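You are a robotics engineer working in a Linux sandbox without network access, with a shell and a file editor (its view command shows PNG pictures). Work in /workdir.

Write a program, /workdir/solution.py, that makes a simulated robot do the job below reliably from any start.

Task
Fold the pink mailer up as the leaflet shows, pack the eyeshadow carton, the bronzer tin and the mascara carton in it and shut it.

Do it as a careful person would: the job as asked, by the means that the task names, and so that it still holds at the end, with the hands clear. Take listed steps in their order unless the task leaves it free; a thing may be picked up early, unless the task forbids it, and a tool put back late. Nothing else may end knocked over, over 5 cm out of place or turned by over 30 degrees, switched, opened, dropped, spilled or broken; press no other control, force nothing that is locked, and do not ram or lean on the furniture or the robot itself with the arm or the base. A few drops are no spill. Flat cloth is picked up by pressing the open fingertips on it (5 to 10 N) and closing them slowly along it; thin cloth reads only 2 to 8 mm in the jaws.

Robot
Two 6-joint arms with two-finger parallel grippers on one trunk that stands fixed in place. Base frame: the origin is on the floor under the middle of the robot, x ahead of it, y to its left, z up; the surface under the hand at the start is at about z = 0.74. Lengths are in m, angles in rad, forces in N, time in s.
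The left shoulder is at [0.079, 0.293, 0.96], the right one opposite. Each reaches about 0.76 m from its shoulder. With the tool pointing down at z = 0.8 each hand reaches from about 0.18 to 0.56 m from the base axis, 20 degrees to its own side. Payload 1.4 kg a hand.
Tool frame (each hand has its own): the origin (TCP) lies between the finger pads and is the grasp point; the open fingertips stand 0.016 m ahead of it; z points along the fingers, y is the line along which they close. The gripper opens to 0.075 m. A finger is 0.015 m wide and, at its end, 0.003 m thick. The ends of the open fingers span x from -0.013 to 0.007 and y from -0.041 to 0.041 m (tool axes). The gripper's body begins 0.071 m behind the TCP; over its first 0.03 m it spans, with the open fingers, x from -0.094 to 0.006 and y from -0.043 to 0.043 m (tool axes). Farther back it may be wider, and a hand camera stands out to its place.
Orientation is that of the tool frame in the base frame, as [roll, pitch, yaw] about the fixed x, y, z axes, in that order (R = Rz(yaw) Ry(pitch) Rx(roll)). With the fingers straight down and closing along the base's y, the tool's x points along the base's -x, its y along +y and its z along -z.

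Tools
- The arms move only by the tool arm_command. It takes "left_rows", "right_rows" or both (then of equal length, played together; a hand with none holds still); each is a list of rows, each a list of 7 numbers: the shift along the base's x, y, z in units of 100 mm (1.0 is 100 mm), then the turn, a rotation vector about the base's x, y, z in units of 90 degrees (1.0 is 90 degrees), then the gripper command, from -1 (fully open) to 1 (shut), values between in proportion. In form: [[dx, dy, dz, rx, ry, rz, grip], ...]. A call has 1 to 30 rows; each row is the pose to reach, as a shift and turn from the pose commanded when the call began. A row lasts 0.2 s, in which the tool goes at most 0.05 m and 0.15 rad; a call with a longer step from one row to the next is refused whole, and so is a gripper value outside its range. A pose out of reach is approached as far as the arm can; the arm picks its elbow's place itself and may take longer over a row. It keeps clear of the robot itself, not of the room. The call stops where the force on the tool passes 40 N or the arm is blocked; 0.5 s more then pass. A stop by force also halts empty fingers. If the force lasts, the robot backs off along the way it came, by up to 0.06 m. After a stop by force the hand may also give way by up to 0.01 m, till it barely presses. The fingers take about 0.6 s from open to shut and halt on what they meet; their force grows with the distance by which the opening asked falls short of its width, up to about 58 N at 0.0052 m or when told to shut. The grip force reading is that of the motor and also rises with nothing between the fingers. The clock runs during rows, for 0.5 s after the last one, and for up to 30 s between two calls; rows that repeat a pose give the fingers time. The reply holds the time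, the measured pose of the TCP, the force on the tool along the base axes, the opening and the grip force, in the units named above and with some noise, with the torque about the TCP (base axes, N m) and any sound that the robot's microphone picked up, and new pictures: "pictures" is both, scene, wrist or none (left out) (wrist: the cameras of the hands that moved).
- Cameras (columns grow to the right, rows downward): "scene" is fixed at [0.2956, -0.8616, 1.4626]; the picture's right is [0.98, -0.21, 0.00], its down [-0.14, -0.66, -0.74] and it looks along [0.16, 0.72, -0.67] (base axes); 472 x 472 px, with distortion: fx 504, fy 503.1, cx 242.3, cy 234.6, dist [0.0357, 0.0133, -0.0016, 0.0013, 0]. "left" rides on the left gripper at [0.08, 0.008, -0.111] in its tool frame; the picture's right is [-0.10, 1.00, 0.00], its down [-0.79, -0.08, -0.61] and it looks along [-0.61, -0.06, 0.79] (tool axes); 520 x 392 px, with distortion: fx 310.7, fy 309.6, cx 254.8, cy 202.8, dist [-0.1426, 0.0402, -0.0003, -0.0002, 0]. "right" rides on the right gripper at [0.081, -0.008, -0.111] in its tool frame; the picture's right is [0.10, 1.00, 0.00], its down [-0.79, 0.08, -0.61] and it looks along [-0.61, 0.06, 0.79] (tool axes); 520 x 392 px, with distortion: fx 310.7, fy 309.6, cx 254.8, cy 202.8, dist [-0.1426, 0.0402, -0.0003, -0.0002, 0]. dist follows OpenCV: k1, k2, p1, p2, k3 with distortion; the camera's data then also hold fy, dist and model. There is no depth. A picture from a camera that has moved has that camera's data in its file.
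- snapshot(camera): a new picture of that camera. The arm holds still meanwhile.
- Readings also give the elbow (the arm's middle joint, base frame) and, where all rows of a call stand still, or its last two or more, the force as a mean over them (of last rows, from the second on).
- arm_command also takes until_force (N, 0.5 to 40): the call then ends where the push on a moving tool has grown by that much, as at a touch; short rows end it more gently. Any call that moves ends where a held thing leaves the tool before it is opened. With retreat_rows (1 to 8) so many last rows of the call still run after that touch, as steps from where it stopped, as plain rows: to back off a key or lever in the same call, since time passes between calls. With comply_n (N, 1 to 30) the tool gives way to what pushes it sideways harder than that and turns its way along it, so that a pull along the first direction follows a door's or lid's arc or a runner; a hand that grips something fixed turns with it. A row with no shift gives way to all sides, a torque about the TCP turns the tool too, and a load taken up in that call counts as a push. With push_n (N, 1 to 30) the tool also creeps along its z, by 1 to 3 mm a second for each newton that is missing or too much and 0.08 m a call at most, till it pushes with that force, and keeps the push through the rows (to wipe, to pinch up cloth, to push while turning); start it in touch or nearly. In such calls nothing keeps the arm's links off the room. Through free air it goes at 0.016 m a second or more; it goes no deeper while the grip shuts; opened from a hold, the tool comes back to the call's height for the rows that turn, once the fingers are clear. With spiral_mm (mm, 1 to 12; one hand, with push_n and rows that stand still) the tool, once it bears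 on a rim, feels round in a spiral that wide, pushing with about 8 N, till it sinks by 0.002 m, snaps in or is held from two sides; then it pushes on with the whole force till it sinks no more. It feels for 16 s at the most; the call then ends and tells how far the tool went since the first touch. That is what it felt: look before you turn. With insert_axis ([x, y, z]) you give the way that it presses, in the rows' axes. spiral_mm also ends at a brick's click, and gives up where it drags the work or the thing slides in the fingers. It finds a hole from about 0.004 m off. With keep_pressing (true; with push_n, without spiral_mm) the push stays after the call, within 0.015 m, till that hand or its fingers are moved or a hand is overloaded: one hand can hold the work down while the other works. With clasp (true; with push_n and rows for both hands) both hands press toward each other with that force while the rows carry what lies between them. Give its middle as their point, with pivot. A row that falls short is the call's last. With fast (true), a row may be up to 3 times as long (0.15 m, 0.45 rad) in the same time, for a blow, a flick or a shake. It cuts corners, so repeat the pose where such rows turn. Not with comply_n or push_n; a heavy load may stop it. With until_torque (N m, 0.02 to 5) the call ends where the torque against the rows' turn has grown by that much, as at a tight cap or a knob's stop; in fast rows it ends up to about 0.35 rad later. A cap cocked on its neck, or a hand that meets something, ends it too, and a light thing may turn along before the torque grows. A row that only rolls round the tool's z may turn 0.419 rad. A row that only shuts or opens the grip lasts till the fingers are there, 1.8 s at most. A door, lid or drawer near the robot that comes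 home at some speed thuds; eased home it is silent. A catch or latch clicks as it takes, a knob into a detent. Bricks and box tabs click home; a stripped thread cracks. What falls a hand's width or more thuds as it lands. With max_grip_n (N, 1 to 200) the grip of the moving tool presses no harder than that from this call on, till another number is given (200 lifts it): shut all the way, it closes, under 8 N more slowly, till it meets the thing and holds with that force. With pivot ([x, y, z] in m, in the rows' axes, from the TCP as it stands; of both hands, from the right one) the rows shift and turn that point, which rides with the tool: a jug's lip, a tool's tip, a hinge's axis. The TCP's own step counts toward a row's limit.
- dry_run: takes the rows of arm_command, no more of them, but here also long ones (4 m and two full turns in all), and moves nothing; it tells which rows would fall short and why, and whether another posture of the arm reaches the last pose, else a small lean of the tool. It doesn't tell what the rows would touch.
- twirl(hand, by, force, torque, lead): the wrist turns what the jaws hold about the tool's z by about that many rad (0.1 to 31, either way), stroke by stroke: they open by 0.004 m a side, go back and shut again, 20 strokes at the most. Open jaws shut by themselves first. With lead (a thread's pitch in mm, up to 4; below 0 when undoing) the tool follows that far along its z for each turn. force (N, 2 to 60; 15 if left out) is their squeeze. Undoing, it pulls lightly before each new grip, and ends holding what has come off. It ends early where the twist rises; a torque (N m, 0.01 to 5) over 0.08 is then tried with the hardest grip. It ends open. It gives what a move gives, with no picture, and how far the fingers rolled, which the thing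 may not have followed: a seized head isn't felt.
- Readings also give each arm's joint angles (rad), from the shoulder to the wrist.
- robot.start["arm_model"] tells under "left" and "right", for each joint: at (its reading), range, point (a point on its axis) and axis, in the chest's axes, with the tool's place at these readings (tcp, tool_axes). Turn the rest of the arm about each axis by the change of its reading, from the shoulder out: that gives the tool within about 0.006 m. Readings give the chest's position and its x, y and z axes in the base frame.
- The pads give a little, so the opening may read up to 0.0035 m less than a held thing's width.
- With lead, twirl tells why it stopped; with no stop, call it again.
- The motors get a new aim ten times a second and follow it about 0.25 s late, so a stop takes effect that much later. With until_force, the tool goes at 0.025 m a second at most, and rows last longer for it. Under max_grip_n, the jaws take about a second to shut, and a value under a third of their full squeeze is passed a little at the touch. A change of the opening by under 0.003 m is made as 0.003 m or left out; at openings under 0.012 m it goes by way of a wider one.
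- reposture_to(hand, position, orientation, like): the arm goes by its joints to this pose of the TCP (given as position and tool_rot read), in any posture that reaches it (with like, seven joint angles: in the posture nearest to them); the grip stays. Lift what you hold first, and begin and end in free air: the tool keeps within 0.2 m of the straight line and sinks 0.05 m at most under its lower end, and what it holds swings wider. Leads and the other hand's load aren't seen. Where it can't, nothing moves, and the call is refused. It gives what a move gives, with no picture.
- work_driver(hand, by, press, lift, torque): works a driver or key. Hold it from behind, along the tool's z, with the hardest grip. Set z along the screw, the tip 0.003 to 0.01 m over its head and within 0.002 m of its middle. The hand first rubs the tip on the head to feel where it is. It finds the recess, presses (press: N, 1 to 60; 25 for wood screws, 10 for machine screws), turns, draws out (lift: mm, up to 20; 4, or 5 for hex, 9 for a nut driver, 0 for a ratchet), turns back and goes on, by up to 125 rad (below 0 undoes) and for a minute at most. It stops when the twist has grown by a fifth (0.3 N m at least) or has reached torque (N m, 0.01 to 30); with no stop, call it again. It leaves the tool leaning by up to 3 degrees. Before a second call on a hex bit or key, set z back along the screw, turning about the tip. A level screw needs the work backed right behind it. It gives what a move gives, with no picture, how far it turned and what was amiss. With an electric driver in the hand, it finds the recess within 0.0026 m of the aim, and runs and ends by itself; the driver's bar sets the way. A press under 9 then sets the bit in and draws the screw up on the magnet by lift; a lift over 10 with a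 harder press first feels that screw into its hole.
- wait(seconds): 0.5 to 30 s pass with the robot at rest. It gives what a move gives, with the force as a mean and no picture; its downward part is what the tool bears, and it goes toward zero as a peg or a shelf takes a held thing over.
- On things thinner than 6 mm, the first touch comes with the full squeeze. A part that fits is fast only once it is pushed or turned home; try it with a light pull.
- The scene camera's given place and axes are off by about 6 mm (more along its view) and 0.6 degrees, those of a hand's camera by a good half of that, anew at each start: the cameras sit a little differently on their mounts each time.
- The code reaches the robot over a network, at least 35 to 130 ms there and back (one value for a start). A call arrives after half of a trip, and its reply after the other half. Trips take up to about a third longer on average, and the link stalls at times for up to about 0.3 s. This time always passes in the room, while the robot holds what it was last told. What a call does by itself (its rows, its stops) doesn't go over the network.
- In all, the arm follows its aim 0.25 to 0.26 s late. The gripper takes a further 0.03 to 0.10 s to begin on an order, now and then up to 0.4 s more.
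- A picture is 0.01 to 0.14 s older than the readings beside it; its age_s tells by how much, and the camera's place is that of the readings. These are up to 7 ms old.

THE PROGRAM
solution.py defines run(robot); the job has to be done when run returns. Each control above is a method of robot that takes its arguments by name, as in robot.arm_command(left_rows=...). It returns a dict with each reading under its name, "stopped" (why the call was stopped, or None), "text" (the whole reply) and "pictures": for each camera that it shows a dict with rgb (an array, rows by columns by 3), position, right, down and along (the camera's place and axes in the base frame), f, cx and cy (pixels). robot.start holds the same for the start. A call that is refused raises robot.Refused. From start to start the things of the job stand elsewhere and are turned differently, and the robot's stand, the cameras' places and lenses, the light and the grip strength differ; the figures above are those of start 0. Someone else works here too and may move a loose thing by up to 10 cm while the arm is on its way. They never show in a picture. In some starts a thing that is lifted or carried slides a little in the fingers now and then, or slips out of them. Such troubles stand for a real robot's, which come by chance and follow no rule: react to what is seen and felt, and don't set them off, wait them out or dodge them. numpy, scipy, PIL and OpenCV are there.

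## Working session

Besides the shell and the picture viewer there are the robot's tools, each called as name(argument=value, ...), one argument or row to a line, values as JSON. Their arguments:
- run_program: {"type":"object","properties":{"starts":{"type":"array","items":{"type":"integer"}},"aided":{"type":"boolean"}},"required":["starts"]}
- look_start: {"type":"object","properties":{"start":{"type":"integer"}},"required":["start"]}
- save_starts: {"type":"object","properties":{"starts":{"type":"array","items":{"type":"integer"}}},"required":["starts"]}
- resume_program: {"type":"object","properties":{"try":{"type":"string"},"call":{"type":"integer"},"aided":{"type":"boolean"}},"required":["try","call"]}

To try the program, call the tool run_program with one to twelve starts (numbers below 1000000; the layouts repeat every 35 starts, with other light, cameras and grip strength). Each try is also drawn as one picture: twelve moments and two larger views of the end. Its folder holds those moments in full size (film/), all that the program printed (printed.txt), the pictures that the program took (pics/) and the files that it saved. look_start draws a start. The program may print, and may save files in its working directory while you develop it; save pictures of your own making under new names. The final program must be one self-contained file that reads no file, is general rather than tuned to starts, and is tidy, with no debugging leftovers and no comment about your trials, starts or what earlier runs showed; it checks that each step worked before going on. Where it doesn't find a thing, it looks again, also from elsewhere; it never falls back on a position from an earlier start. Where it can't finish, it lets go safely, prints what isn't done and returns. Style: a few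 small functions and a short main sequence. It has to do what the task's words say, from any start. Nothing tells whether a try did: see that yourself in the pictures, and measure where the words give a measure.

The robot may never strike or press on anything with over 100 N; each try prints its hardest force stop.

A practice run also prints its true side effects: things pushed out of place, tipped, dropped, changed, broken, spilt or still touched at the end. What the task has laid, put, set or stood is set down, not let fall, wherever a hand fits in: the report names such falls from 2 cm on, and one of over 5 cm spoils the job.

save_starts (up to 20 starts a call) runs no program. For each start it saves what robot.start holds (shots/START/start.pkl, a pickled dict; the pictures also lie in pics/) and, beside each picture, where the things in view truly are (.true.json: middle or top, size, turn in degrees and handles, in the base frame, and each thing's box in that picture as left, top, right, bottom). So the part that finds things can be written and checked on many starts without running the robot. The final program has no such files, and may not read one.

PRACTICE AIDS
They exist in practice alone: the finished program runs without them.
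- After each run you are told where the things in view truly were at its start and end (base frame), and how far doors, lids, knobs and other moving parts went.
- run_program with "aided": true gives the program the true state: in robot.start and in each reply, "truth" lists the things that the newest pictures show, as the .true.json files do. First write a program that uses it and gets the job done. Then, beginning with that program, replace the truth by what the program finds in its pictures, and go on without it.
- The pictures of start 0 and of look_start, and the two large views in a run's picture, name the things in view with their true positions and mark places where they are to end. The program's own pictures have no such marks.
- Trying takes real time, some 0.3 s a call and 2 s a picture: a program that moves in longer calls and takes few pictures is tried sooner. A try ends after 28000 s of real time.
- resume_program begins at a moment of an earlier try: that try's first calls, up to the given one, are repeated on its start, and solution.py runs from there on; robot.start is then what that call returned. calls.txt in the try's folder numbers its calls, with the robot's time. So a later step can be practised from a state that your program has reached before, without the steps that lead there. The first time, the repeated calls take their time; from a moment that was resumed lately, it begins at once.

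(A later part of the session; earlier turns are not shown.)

```bash
cd /workdir; cat mk.sh; cat exp.py; cat dev.py; wc -l src/*.py
```

```text
#!/bin/bash
cd /workdir; cat src/[1-9]*.py dev.py ${1:-exp.py} > solution.py; python3 -c "import solution"
def run(robot): go(robot)


# ---- development harness (not part of the final program)
import pickle, os, time
np.set_printoptions(suppress=True, linewidth=200)
class Counter:
    def __init__(s, robot, n=0):
        s.r, s.n, s.start, s.Refused, s.truth = robot, n, robot.start, robot.Refused, {}
        s.note(robot.start)
    def note(s, r):
        for t in (r.get('truth') or []) if isinstance(r, dict) else []:
            s.truth[t['name'].replace('pink mailer ', '')] = dict(t, n=s.n)
    def __getattr__(s, name):
        f = getattr(s.r, name)
        def call(**kw):
            s.n += 1
            r = f(**kw); s.note(r)
            return r
        return call
def pack_state(o):
    if isinstance(o, Arm): return ('Arm', o.name)
    return o
DEV = dict(frame=None)
def save(rig, mailer, tag, **extra):
    state = dict(n=rig.robot.n, arms={a.name: dict(vars(a)) for a in rig.arms}, mailer=dict(vars(mailer)), extra=extra, truth=rig.robot.truth, reply=dict(rig.reply, pictures={}), dev=DEV, cloth=rig.cloth.data)
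    pickle.dump(state, open(f'{tag}.ckpt', 'wb')); print(f'[{tag} call {rig.robot.n} t={rig.reply["time"]:.0f}]')
def restore(state, robot=None):
    rig = Rig.__new__(Rig); rig.robot = robot
    for n in ('left', 'right'):
        a = Arm.__new__(Arm); vars(a).update(state['arms'][n]); setattr(rig, n, a)
        a.load=getattr(a,'load',0)
    rig.arms = (rig.left, rig.right); rig.reply = state['reply']; rig.clicks = 0; rig.cloth = cKDTree(state.get('cloth', [(9., 9.)])); DEV.update(state.get('dev', {}))
    m = Mailer(0, 0, 0); vars(m).update(state['mailer'])
    return rig, m
def load(robot, path):
    state = pickle.load(open('/workdir/runs/' + path + '.ckpt', 'rb'))
    c = Counter(robot, state['n']); c.truth = {**state['truth'], **c.truth}
    rig, m = restore(state, c); rig.extra = state['extra']
    d = np.abs(np.array(robot.start['right_position']) - state['reply']['right_position']).max() if 'right_position' in robot.start else -1
    if d > 5e-4: print('RESUME MISMATCH', d)
    return rig, m
def short(n): return ''.join(w[0].upper() for w in n.split()) if ' ' in n else n
SHOWN = {}
LOGF = open('log.txt', 'w') if __name__ != 'solution' and 'Fake' not in globals() and not os.getcwd().startswith('/workdir/tmp') and os.getcwd() != '/workdir' else open(os.devnull, 'w')
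def say(*a):
    print(*a, file=LOGF, flush=True)
def changes(rig):
    T = rig.robot.truth; m = T.get('pink mailer'); out = []
    now = {'': (m['centre'][0] * 1000, m['centre'][1] * 1000, m['centre'][2] * 1000 - 741, m['yaw'], m['tilt'])} if m else {}
    now.update({short(n): (t['now'],) for n, t in sorted(T.items()) if 'now' in t})
    now.update({n[:4]: (*np.multiply(t['centre'], 1000) - (0, 0, 740), t['yaw'], t['tilt']) for n, t in T.items() if 'carton' in n or 'tin' in n})
        if np.abs(np.subtract(v, SHOWN.get(k, 0))).max() > 1.6: SHOWN[k] = v; out.append((k + '=' if k else '@') + ','.join(f'{x:.0f}' for x in v))
    return ' '.join(out)
def tr(rig, tag=''):
    say(f'{rig.robot.n}', tag, changes(rig))
    if tag.startswith('TROUBLE'): print(rig.robot.n, tag[:110])
def where(arm, m):
    p, a = m.local(arm.pose()[0]), m.local(arm.pose(arm.aim)[0])
    return f"{arm.name[0]}{p.round(0)} e{(p - a).round(0)}"
def slim(v): return dict(rgb=cv2.imencode('.png', v.rgb)[1], C=v.C.copy(), R=v.R.copy(), f=v.f, middle=v.middle, dist=v.dist, pivot=v.pivot.copy(), joints=getattr(v, 'joints', None))
def log_look(rig, m, views, creases):
    pickle.dump(dict(views=[slim(v) for v in views], mailer=copy.deepcopy(vars(m)), creases=list(creases), truth=copy.deepcopy(rig.robot.truth), n=rig.robot.n, frame=DEV['frame']), open(f'look{rig.robot.n:04d}.pkl', 'wb'))
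def log_sight(view, item, best):
    DEV['k'] = DEV.get('k', 0) + 1
    pickle.dump(dict(views=[slim(view)], item=item.name, best=best), open(f'sight{DEV["k"]:03d}.pkl', 'wb'))
def log_survey(rig, m, sightings):
    t = rig.robot.truth.get('pink mailer')
    if t: DEV['frame'] = (np.array(t['centre'][:2]) - m.centre[:2], t['yaw'] - m.yaw); say('frame', DEV['frame'])
    pickle.dump(dict(views=[slim(s['view']) for s in sightings], mailer=vars(m)), open('survey.pkl', 'wb'))
def errors_of(m, T, n, frame):
    t = T.get('pink mailer'); out = []
    if t and frame: out = ['err %.0f,%.0f,%.1f' % (*(m.centre[:2] + frame[0] - t['centre'][:2]) * 1000, wrapped(m.yaw - t['yaw']))]
    if t and abs(m.fold['floor'] - t['tilt']) > 3: out.append(f"tip:{m.fold['floor']:.0f}/{t['tilt']:.0f}")
    for name in NAMES[1:]:
        t = T.get(tname(name))
        if t and n - t['n'] < 3 and abs(m.fold[name] - t['now']) > 3.5: out.append(f"{short(tname(name))}:{m.fold[name]:.0f}/{t['now']:.0f}")
    return ' '.join(out)
def report(rig, m):
    tr(rig, '== %.0f,%.0f,%.0f ' % (*m.centre[:2] * 1000, m.yaw) + (errors_of(m, rig.robot.truth, rig.robot.n, DEV['frame']) if DEV['frame'] else ' '.join(f'{short(k)}={m.fold[k]:.0f}' for k in sorted(m.loose))) + ' |')
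def go(robot, resume=None, last=99):
    "the job from a checkpoint on, with a checkpoint after each step"
    if not resume and robot.start['time'] > 0:
        import glob
        for f in sorted(glob.glob('/workdir/runs/0[6-9]*/s*.ckpt') + glob.glob('/workdir/runs/[1-9]*/s*.ckpt'), reverse=True):
            r = pickle.load(open(f, 'rb'))['reply']
            if abs(r['time'] - robot.start['time']) < 3 and np.abs(np.subtract(r['right_position'] + r['left_position'], robot.start['right_position'] + robot.start['left_position'])).max() < 2e-3: resume = f[14:-5]; break
        print('from', resume, robot.start['time'])
        assert resume
    if resume:
        rig, m = load(robot, resume); k, foot = rig.extra['k'], rig.extra['foot']
    else:
        rig = Rig(Counter(robot)); m, foot = calibrate(rig); k = 0; say('foot', foot); save(rig, m, 's0', k=0, foot=foot)
    items = cosmetics()
    for j, it in enumerate(items): it.packed = k > 6 + j
    for i, (name, step) in enumerate(steps(rig, m, items, foot)):
        if k <= i <= last:
            say('#', name)
            try: step()
            except Trouble as t: print('FAILED', name, t); say('FAILED', t); withdraw(rig); return
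            save(rig, m, f's{i + 1}', k=i + 1, foot=foot)
    print('DONE')
class Fake:
    "an ideal robot, for checking code and reach offline"
    class Refused(Exception): pass
    def __init__(s, rig):
        s.rig, s.n, s.truth, s.t = rig, 0, __import__('collections').defaultdict(lambda: dict(now=0)), 0; s.cmd = {a.name: a.commanded for a in rig.arms}; s.w = {a.name: a.width for a in rig.arms}; s.trace = []
    def arm_command(s, **kw):
        s.n += 1; r = dict(s.rig.reply, stopped=None, text=''); n = 0
        for a in s.rig.arms:
            rows = kw.get(a.name + '_rows')
            if rows:
                n = len(rows); X = np.vstack([np.zeros(7), rows]); st = np.linalg.norm(np.diff(X[:, :3], axis=0), axis=1).max() / 10
                an = max(np.linalg.norm(turn_of(turn(b[3:6] * np.pi / 2) @ turn(c[3:6] * np.pi / 2).T)) for b, c in zip(X, X[1:]))
                if st > .05 or an > .15: print('STEP', st, an)
                p, R = a.chain(a.aim)[:2]; r[a.name + '_position'] = p; r[a.name + '_tool_rot'] = Rotation.from_matrix(R).as_euler('xyz')
                r[a.name + '_joint angles'] = np.insert(a.aim, 2, 0); r[a.name + '_width'] = a.opening or getattr(s,'grip',0) or .0025
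        s.t += n * .2 + .5; r['time'] = s.t
        return r
    def wait(s, seconds): return s.rig.reply
    def reposture_to(s, **k): return s.rig.reply
    def snapshot(s, camera): return pickle.load(open('/workdir/shots/0/start.pkl', 'rb'))
_way = Arm.way_to
def way_checked(self, goal, count):
    out = _way(self, goal, count); p, R = self.pose(self.aim); e = np.linalg.norm(p - goal.p); an = np.degrees(np.linalg.norm(turn_of(R @ goal.R.T)))
    if e > .004 or an > 1.5: (print if isinstance(DEV.get('fake'), int) else say)(f'IK {self.name} {e * 1000:.0f}mm {an:.0f}deg', goal.p.round(3), self.aim.round(2))
    return out
Arm.way_to = way_checked
_play = Rig.play
def play_logged(self, rows, **o):
    fault = _play(self, rows, **o)
    if fault: say(self.robot.n, 'FAULT', fault[:230], [a.sent.round(2).tolist() for a in rows])
    return fault
Rig.play = play_logged
OFFSET = np.array([-0.0125, -0.0005, 0])
def tname(n): return {'front': 'front wall', 'back': 'back wall', 'flap': 'tuck flap'}.get(n, n.replace(' wing', ' lid wing'))
def force(a):
    p,R,P,A=a.chain(a.q); J=np.cross(A,p+R@TIP-P); W=1/(a.FRICTION*a.STIFFNESS)
    return np.linalg.lstsq(J*W[:,None],(a.sent-a.q)/a.FRICTION,rcond=None)[0]
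def heard(rig): return str([t for t in rig.reply['text'].split('\n') if not re.match('(time|left|right|chest)', t)] + [k for k in rig.reply if not re.match('(time|left|right|chest|text|stopped|pictures|truth)', k)])
def tab(rig, arm):
    T=rig.robot.truth; a,b,c=[T.get(arm.name+' '+k,dict(now=0))['now'] for k in ('outer wall','wall top','inner wall')]
    return f"w{arm.width*1000:.1f} a{a:.1f} b{b:.1f} u{98.3+71.1*cos(a)+6.7*cos(a+b)+72*cos(a+b+c):.1f} z{71.1*sin(a)+6.7*sin(a+b)+72*sin(a+b+c):.1f} c{rig.clicks}"
  300 src/10_arm.py
  140 src/20_model.py
  216 src/30_vision.py
   81 src/32_track.py
  146 src/35_travel.py
   85 src/40_calib.py
  268 src/50_fold.py
  150 src/55_sides.py
  310 src/60_items.py
  120 src/70_lid.py
   28 src/90_main.py
 1844 total
```

```bash
cd /workdir; cat src/90_main.py src/10_arm.py
```

```text
# ------------------------------------------------------------------------------ the job

def steps(rig, mailer, items, foot):
    return [('making room for the blank', lambda: clear_table(rig, mailer, items, foot)),
            ('the front wall', lambda: raise_front(rig, mailer, foot)),
            ('the back wall', lambda: raise_back(rig, mailer, foot)),
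            ('the ears', lambda: turn_ears_in(rig, mailer)),
            ('the outer side walls', lambda: raise_sides(rig, mailer)),
            ('the inner side walls', lambda: lock_sides(rig, mailer)),
            *((f'packing the {item.name}', lambda item=item: pack(rig, mailer, item, items)) for item in items),
            ("the lid's wings and flap", lambda: fold_lid_edges(rig, mailer)),
            ('shutting the lid', lambda: shut(rig, mailer))]


def run(robot):
    rig, todo = Rig(robot), [('the whole job', None)]
    try:
        mailer, foot = calibrate(rig)
        todo = steps(rig, mailer, cosmetics(), foot)
        while todo:
            todo[0][1]()
            todo.pop(0)
        print('The mailer is folded, packed and shut.')
    except Trouble as trouble:
        withdraw(rig)
        print(f'Stopped, as {trouble}. Not done: ' + ', '.join(name for name, _ in todo) + '.')
"""Folds the pink mailer, packs the three cosmetics in it and shuts it."""
import contextlib
import copy
import re
from collections import namedtuple

import cv2
import numpy as np
from scipy.optimize import least_squares
from scipy.spatial import cKDTree
from scipy.spatial.transform import Rotation

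TABLE = 0.74
UP = np.array([0.0, 0.0, 1.0])
OPEN, SHUT = 0.075, 0.0
TIP = np.array([0.001, 0.0, 0.016])  # the middle of the fingers' ends, in the tool frame


class Trouble(Exception):
    """A step has not worked."""


class Stopped(Trouble):
    """A move has ended before its goal."""


def turn(vector):
    return cv2.Rodrigues(np.asarray(vector, float))[0]


def turn_of(R):
    return Rotation.from_matrix(R).as_rotvec()


def yawed(degrees):
    return turn(UP * np.radians(degrees))


def unit(vector):
    return np.asarray(vector, float) / np.linalg.norm(vector)


def sin(degrees):
    return np.sin(np.radians(degrees))


def cos(degrees):
    return np.cos(np.radians(degrees))


def between(x, table):
    """The row of a table at x, which is looked up in its first column."""
    table = np.array(table, float)
    return np.array([np.interp(x, table[:, 0], column) for column in table.T[1:]])


def wrapped(degrees, period=360):
    return (degrees + period / 2) % period - period / 2


def facing(fingers, camera):
    """The tool's axes, from where its fingers point and to which side its camera stands."""
    z = unit(fingers)
    y = unit(np.cross(z, camera))
    return np.array([np.cross(y, z), y, z]).T


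def aimed(azimuth, tilt, camera):
    """Axes with the fingers tilted from straight down toward one azimuth, and the camera toward another."""
    return turn(np.radians(tilt) * np.array([sin(azimuth), -cos(azimuth), 0])) @ facing(-UP, (cos(camera), sin(camera), 0))


def leaned(axes, degrees):
    """The axes, turned about the line of closing so that the fingers' flare stays behind the tips."""
    return axes @ turn([0, -np.radians(degrees), 0])


# ------------------------------------------------------------------------------ the arms

class Arm:
    """One arm. Its poses are the true ones of the fingertips; `error` tells how the readings differ from them."""

    FRICTION = np.array([0.0045, 0.013, 0.009, 0.0065, 0.0075, 0.0055])  # how far each joint trails its aim
    STIFFNESS = np.array([80, 80, 80, 10, 10, 10])  # N m for each rad
    BACKLASH = np.radians([0.18, 0.05, 0, 0, 0.05, 0])
    DROOP = np.radians([0, 0.05, 0.05, 0.5, 0.6, 0])  # for each N m
    PLAY = np.radians([0, 0, 0, 0.14, 0.1, 0])
    # joint offsets, shift and turn of the shoulder, shift and turn of the camera on its mount
    ERROR_SIZE = np.repeat([0.02, 0.05, 0.008, 0.012, 0.004, 0.008], 3)

    def __init__(self, name, start):
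        model, joints = start['arm_model'][name], [0, 1, 3, 4, 5, 6]
        chest = np.array(start['chest position'])
        self.name, self.side = name, 1 if name == 'right' else -1
        self.zero, self.range = np.array(model['at'])[joints], np.array(model['range'])[joints]
        self.points = np.array(model['point'])[joints] + chest
        self.axes = np.array([unit(model['axis'][k]) for k in joints])
        self.tcp = np.array(model['tcp']) + chest
        self.tool = turn(turn_of(np.array(model['tool_axes']).T))
        self.error = np.zeros(18)
        self.q = self.zero
        self.opening, self.load = start[name + '_width'], 0  # load: how far what it holds stands out
        self.read(start)
        self.forget_aim()
        view = View(start['pictures'][name])
        p, R = self.chain(self.q)[:2]
        self.mount = (R.T @ (view.C - p), R.T @ view.R)

    def read(self, reply):
        self.reading = (np.array(reply[self.name + '_position']),
                        Rotation.from_euler('xyz', reply[self.name + '_tool_rot']).as_matrix())
        seed = np.delete(reply[self.name + '_joint angles'], 2)
        self.q = self.solve(*self.reading, seed, exact=True)[0]
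        self.width = reply[self.name + '_width']

    def forget_aim(self):
        self.aim = self.sent = self.q
        self.lead, self.push, self.commanded = np.zeros(6), np.zeros(3), self.reading

    def chain(self, q):
        """The TCP's pose as the robot reckons it, with a point on each joint's axis, and the axes."""
        R, t, points, axes = np.eye(3), np.zeros(3), [], []
        for point, axis, angle in zip(self.points, self.axes, q - self.zero):
            points.append(R @ point + t)
            axes.append(R @ axis)
            joint = turn(axis * angle)
            t, R = t + R @ (point - joint @ point), R @ joint
        return R @ self.tcp + t, R @ self.tool, np.array(points), np.array(axes)

    def sag(self, q, load=0):
        """What the joints turn, unread, under the arm's weight and its load and in their backlash."""
        p, R, P, axes = self.chain(q)
        centres = np.array([(P[1] + P[2]) / 2, (P[2] + P[3]) / 2, P[3], P[4], p + R @ [-0.04, 0, -0.11]])
        borne = (np.arange(6)[:, None] <= [1, 2, 2, 3, 5]) * np.array([1.2, 0.9, 0.4, 0.4, 0.8])
        lever = borne @ centres - borne.sum(1)[:, None] * P
        torque = 9.81 * (axes[:, 1] * lever[:, 0] - axes[:, 0] * lever[:, 1]) - load
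        return self.DROOP * torque + self.PLAY * np.tanh(20 * torque) - self.BACKLASH * self.lead / self.FRICTION

    def true_chain(self, q, error):
        p, R, points, axes = self.chain(q + error[:6])
        tilt, shoulder = turn(error[9:12]), self.points[0]
        return shoulder + tilt @ (p + R @ TIP - shoulder) + error[6:9], tilt @ R, points, axes

    def pose(self, q=None):
        """The fingertips' pose now, or at these joint angles."""
        return self.true_chain(self.joints() if q is None else q + self.sag(q), self.error)[:2]

    def joints(self):
        """The joints' angles now, with what they give way unread."""
        behind = self.sent - self.q
        return self.q + self.sag(self.q, self.STIFFNESS * (behind - np.clip(behind, -self.FRICTION, self.FRICTION)))

    def lens(self, error):
        """The camera's place and axes, from the fingertips."""
        return self.mount[0] - TIP + error[12:15], turn(error[15:18]) @ self.mount[1]

    def camera(self, q, error):
        p, R = self.true_chain(q, error)[:2]
        place, axes = self.lens(error)
        return p + R @ place, R @ axes

    def solve(self, p, R, q, exact=False):
        """Joint angles near q for a pose of the fingertips (exact: for a reading of the TCP), and the miss."""
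        for _ in range(40):
            at, now, points, axes = self.chain(q) if exact else self.true_chain(q + self.sag(q), self.error)
            miss = np.r_[p - at, 0.2 * turn_of(R @ now.T)]
            if np.abs(miss).max() < 5e-5:
                break
            J = np.vstack([np.cross(axes, at - points).T, 0.2 * axes.T])
            step = J.T @ np.linalg.solve(J @ J.T + 1e-5 * np.eye(6), miss)
            margin = -0.1 if exact else 0.03
            q = np.clip(q + step * min(1, 0.4 / np.abs(step).max()), self.range[:, 0] + margin, self.range[:, 1] - margin)
        return q, np.linalg.norm(miss)

    def aim_at(self, q, push, at=(0, 0, 0)):
        """The joint angles to send so that the soft joints, for all their friction, come to q and push so hard."""
        p, R, points, axes = self.chain(q)
        load = np.cross(axes, p + R @ (TIP + at) - points) @ push
        self.lead = np.clip(self.lead + 8 * (q - self.aim), -self.FRICTION, self.FRICTION)
        self.aim, self.push = q, push
        return np.clip(q + self.lead + load * (1 / self.STIFFNESS + self.DROOP), *(self.range + (0.005, -0.005)).T)

    def way_to(self, goal, count):
        """So many sets of joint angles to send for a straight way to the goal."""
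        (p, R), push = self.pose(self.aim), self.push
        twist, way = turn_of(goal.R @ R.T), []
        for f in np.arange(1, count + 1) / count:
            target = p + f * (goal.p - p), turn(f * twist) @ R
            q, miss = self.solve(*target, self.aim)
            if miss > 0.012:
                raise Trouble(f"a pose is out of the {self.name} arm's reach")
            way.append(self.aim_at(q, push + f * (goal.push - push), goal.at))
        return way

    def rows_for(self, goal, step):
        p, R = self.pose(self.aim)
        far = max(np.linalg.norm(goal.p - p) / step, np.linalg.norm(turn_of(goal.R @ R.T)) / (5 * step))
        return int(far + np.linalg.norm(goal.push - self.push) / 3) + 1

    def splits_for(self, q):
        """Into how many rows the way from what was last sent to q has to be cut."""
        poses = [self.chain(each)[:2] for each in np.linspace(self.sent, q, 4)]
        return int(3 * max(max(np.linalg.norm(b[0] - a[0]) / 0.04, np.linalg.norm(turn_of(b[1] @ a[1].T)) / 0.13)
                           for a, b in zip(poses, poses[1:]))) + 1


# the fingertips' place and axes, the opening, the force with which the hand is to push, and where, from between the tips
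Goal = namedtuple('Goal', 'p R opening push at', defaults=(SHUT, np.zeros(3), np.zeros(3)))


def raised(goal, height):
    return goal._replace(p=goal.p + height * UP)


class Rig:
    """Both arms, moved along lists of goals."""

    def __init__(self, robot):
        self.robot = robot
        self.left, self.right = Arm('left', robot.start), Arm('right', robot.start)
        self.arms = (self.left, self.right)
        self.reply, self.clicks = robot.start, 0
        self.cloth = cKDTree([(9.0, 9.0)])  # the spots of the table on which cloth has been seen

    def other(self, arm):
        return self.left if arm is self.right else self.right

    def move(self, paths, step=0.02, **options):
        """Plays the arms' paths together, straight from goal to goal."""
        knots, heading = [], []
        for k in range(max(map(len, paths.values()))):
            goals = {arm: Goal(*path[min(k, len(path) - 1)]) for arm, path in paths.items()}
            count = max(arm.rows_for(goal, step) for arm, goal in goals.items())
            for each in zip(*(arm.way_to(goal, count) for arm, goal in goals.items())):
                knots.append({arm: (q, goal.opening) for (arm, goal), q in zip(goals.items(), each)})
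                heading.append(k)
        got_to = self.follow(knots, **options)
        if got_to is not None:
            self.move({arm: path[min(heading[got_to], len(path) - 1):] for arm, path in paths.items()}, step, **options)

    def follow(self, knots, rest=0, pictures='none', **options):
        """Sends the arms through these joint angles and openings. Returns the knot at which card slid out of the fingers."""
        rows, heading = {arm: [] for arm in knots[0]}, []
        for k, knot in enumerate(knots):
            splits = max(arm.splits_for(q) for arm, (q, _) in knot.items())
            heading += [k] * splits
            for arm, (q, opening) in knot.items():
                rows[arm] += [(*arm.chain(each)[:2], opening) for each in np.linspace(arm.sent, q, splits + 1)[1:]]
                arm.sent, arm.opening = q, opening
        heading += heading[-1:] * rest
        for first in range(0, len(heading), 30):
            fault = self.play({arm: (each + each[-1:] * rest)[first:first + 30] for arm, each in rows.items()},
                              pictures=pictures if first + 30 >= len(heading) else 'none', **options)
            if fault and 'left the tool' in fault:
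                return heading[min(first + int(re.search(r'row (\d+)', fault)[1]), len(heading)) - 1]
            if fault:
                raise Stopped(fault)

    def play(self, rows, **options):
        """One call. Returns why it was stopped or refused, if it was."""
        for arm, each in rows.items():
            p0, R0 = arm.commanded
            options[arm.name + '_rows'] = [np.r_[(p - p0) * 10, turn_of(R @ R0.T) * 2 / np.pi, 1 - 2 * w / OPEN].tolist()
                                           for p, R, w in each]
            arm.commanded = each[-1][:2]
        try:
            self.take(self.robot.arm_command(**options))
            fault = self.reply['stopped'] or next((s for s in self.reply['text'].split('\n') if 'reach' in s), None)
        except self.robot.Refused as refusal:
            fault = str(refusal)
        for arm in self.arms if fault else ():
            pressing = np.linalg.norm(arm.push) > 5
            if arm in rows or not pressing or 'passed its limit' in fault:
                if 'now the measured one' not in fault or not (arm in rows or pressing):
                    self.stand(arm)
                arm.forget_aim()
        return fault

    def stand(self, arm):
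        """Makes the pose that the arm has its commanded one."""
        with contextlib.suppress(self.robot.Refused):
            self.take(self.robot.reposture_to(hand=arm.name, position=self.reply[arm.name + '_position'],
                                              orientation=self.reply[arm.name + '_tool_rot'], like=self.reply[arm.name + '_joint angles']))

    def take(self, reply):
        self.reply = reply
        self.clicks += str(reply.get('heard')).count('click')
        for arm in self.arms:
            arm.read(reply)

    def wait(self, seconds):
        self.take(self.robot.wait(seconds=seconds))

    def view(self, arm):
        """What the arm's camera sees, from where it truly is."""
        view = View(self.robot.snapshot(camera=arm.name)['pictures'][arm.name])
        view.joints = arm.joints()
        view.C, view.R = arm.camera(view.joints, arm.error)
        view.pivot = view.C - 0.08 * view.R[:, 2]
        return view
```

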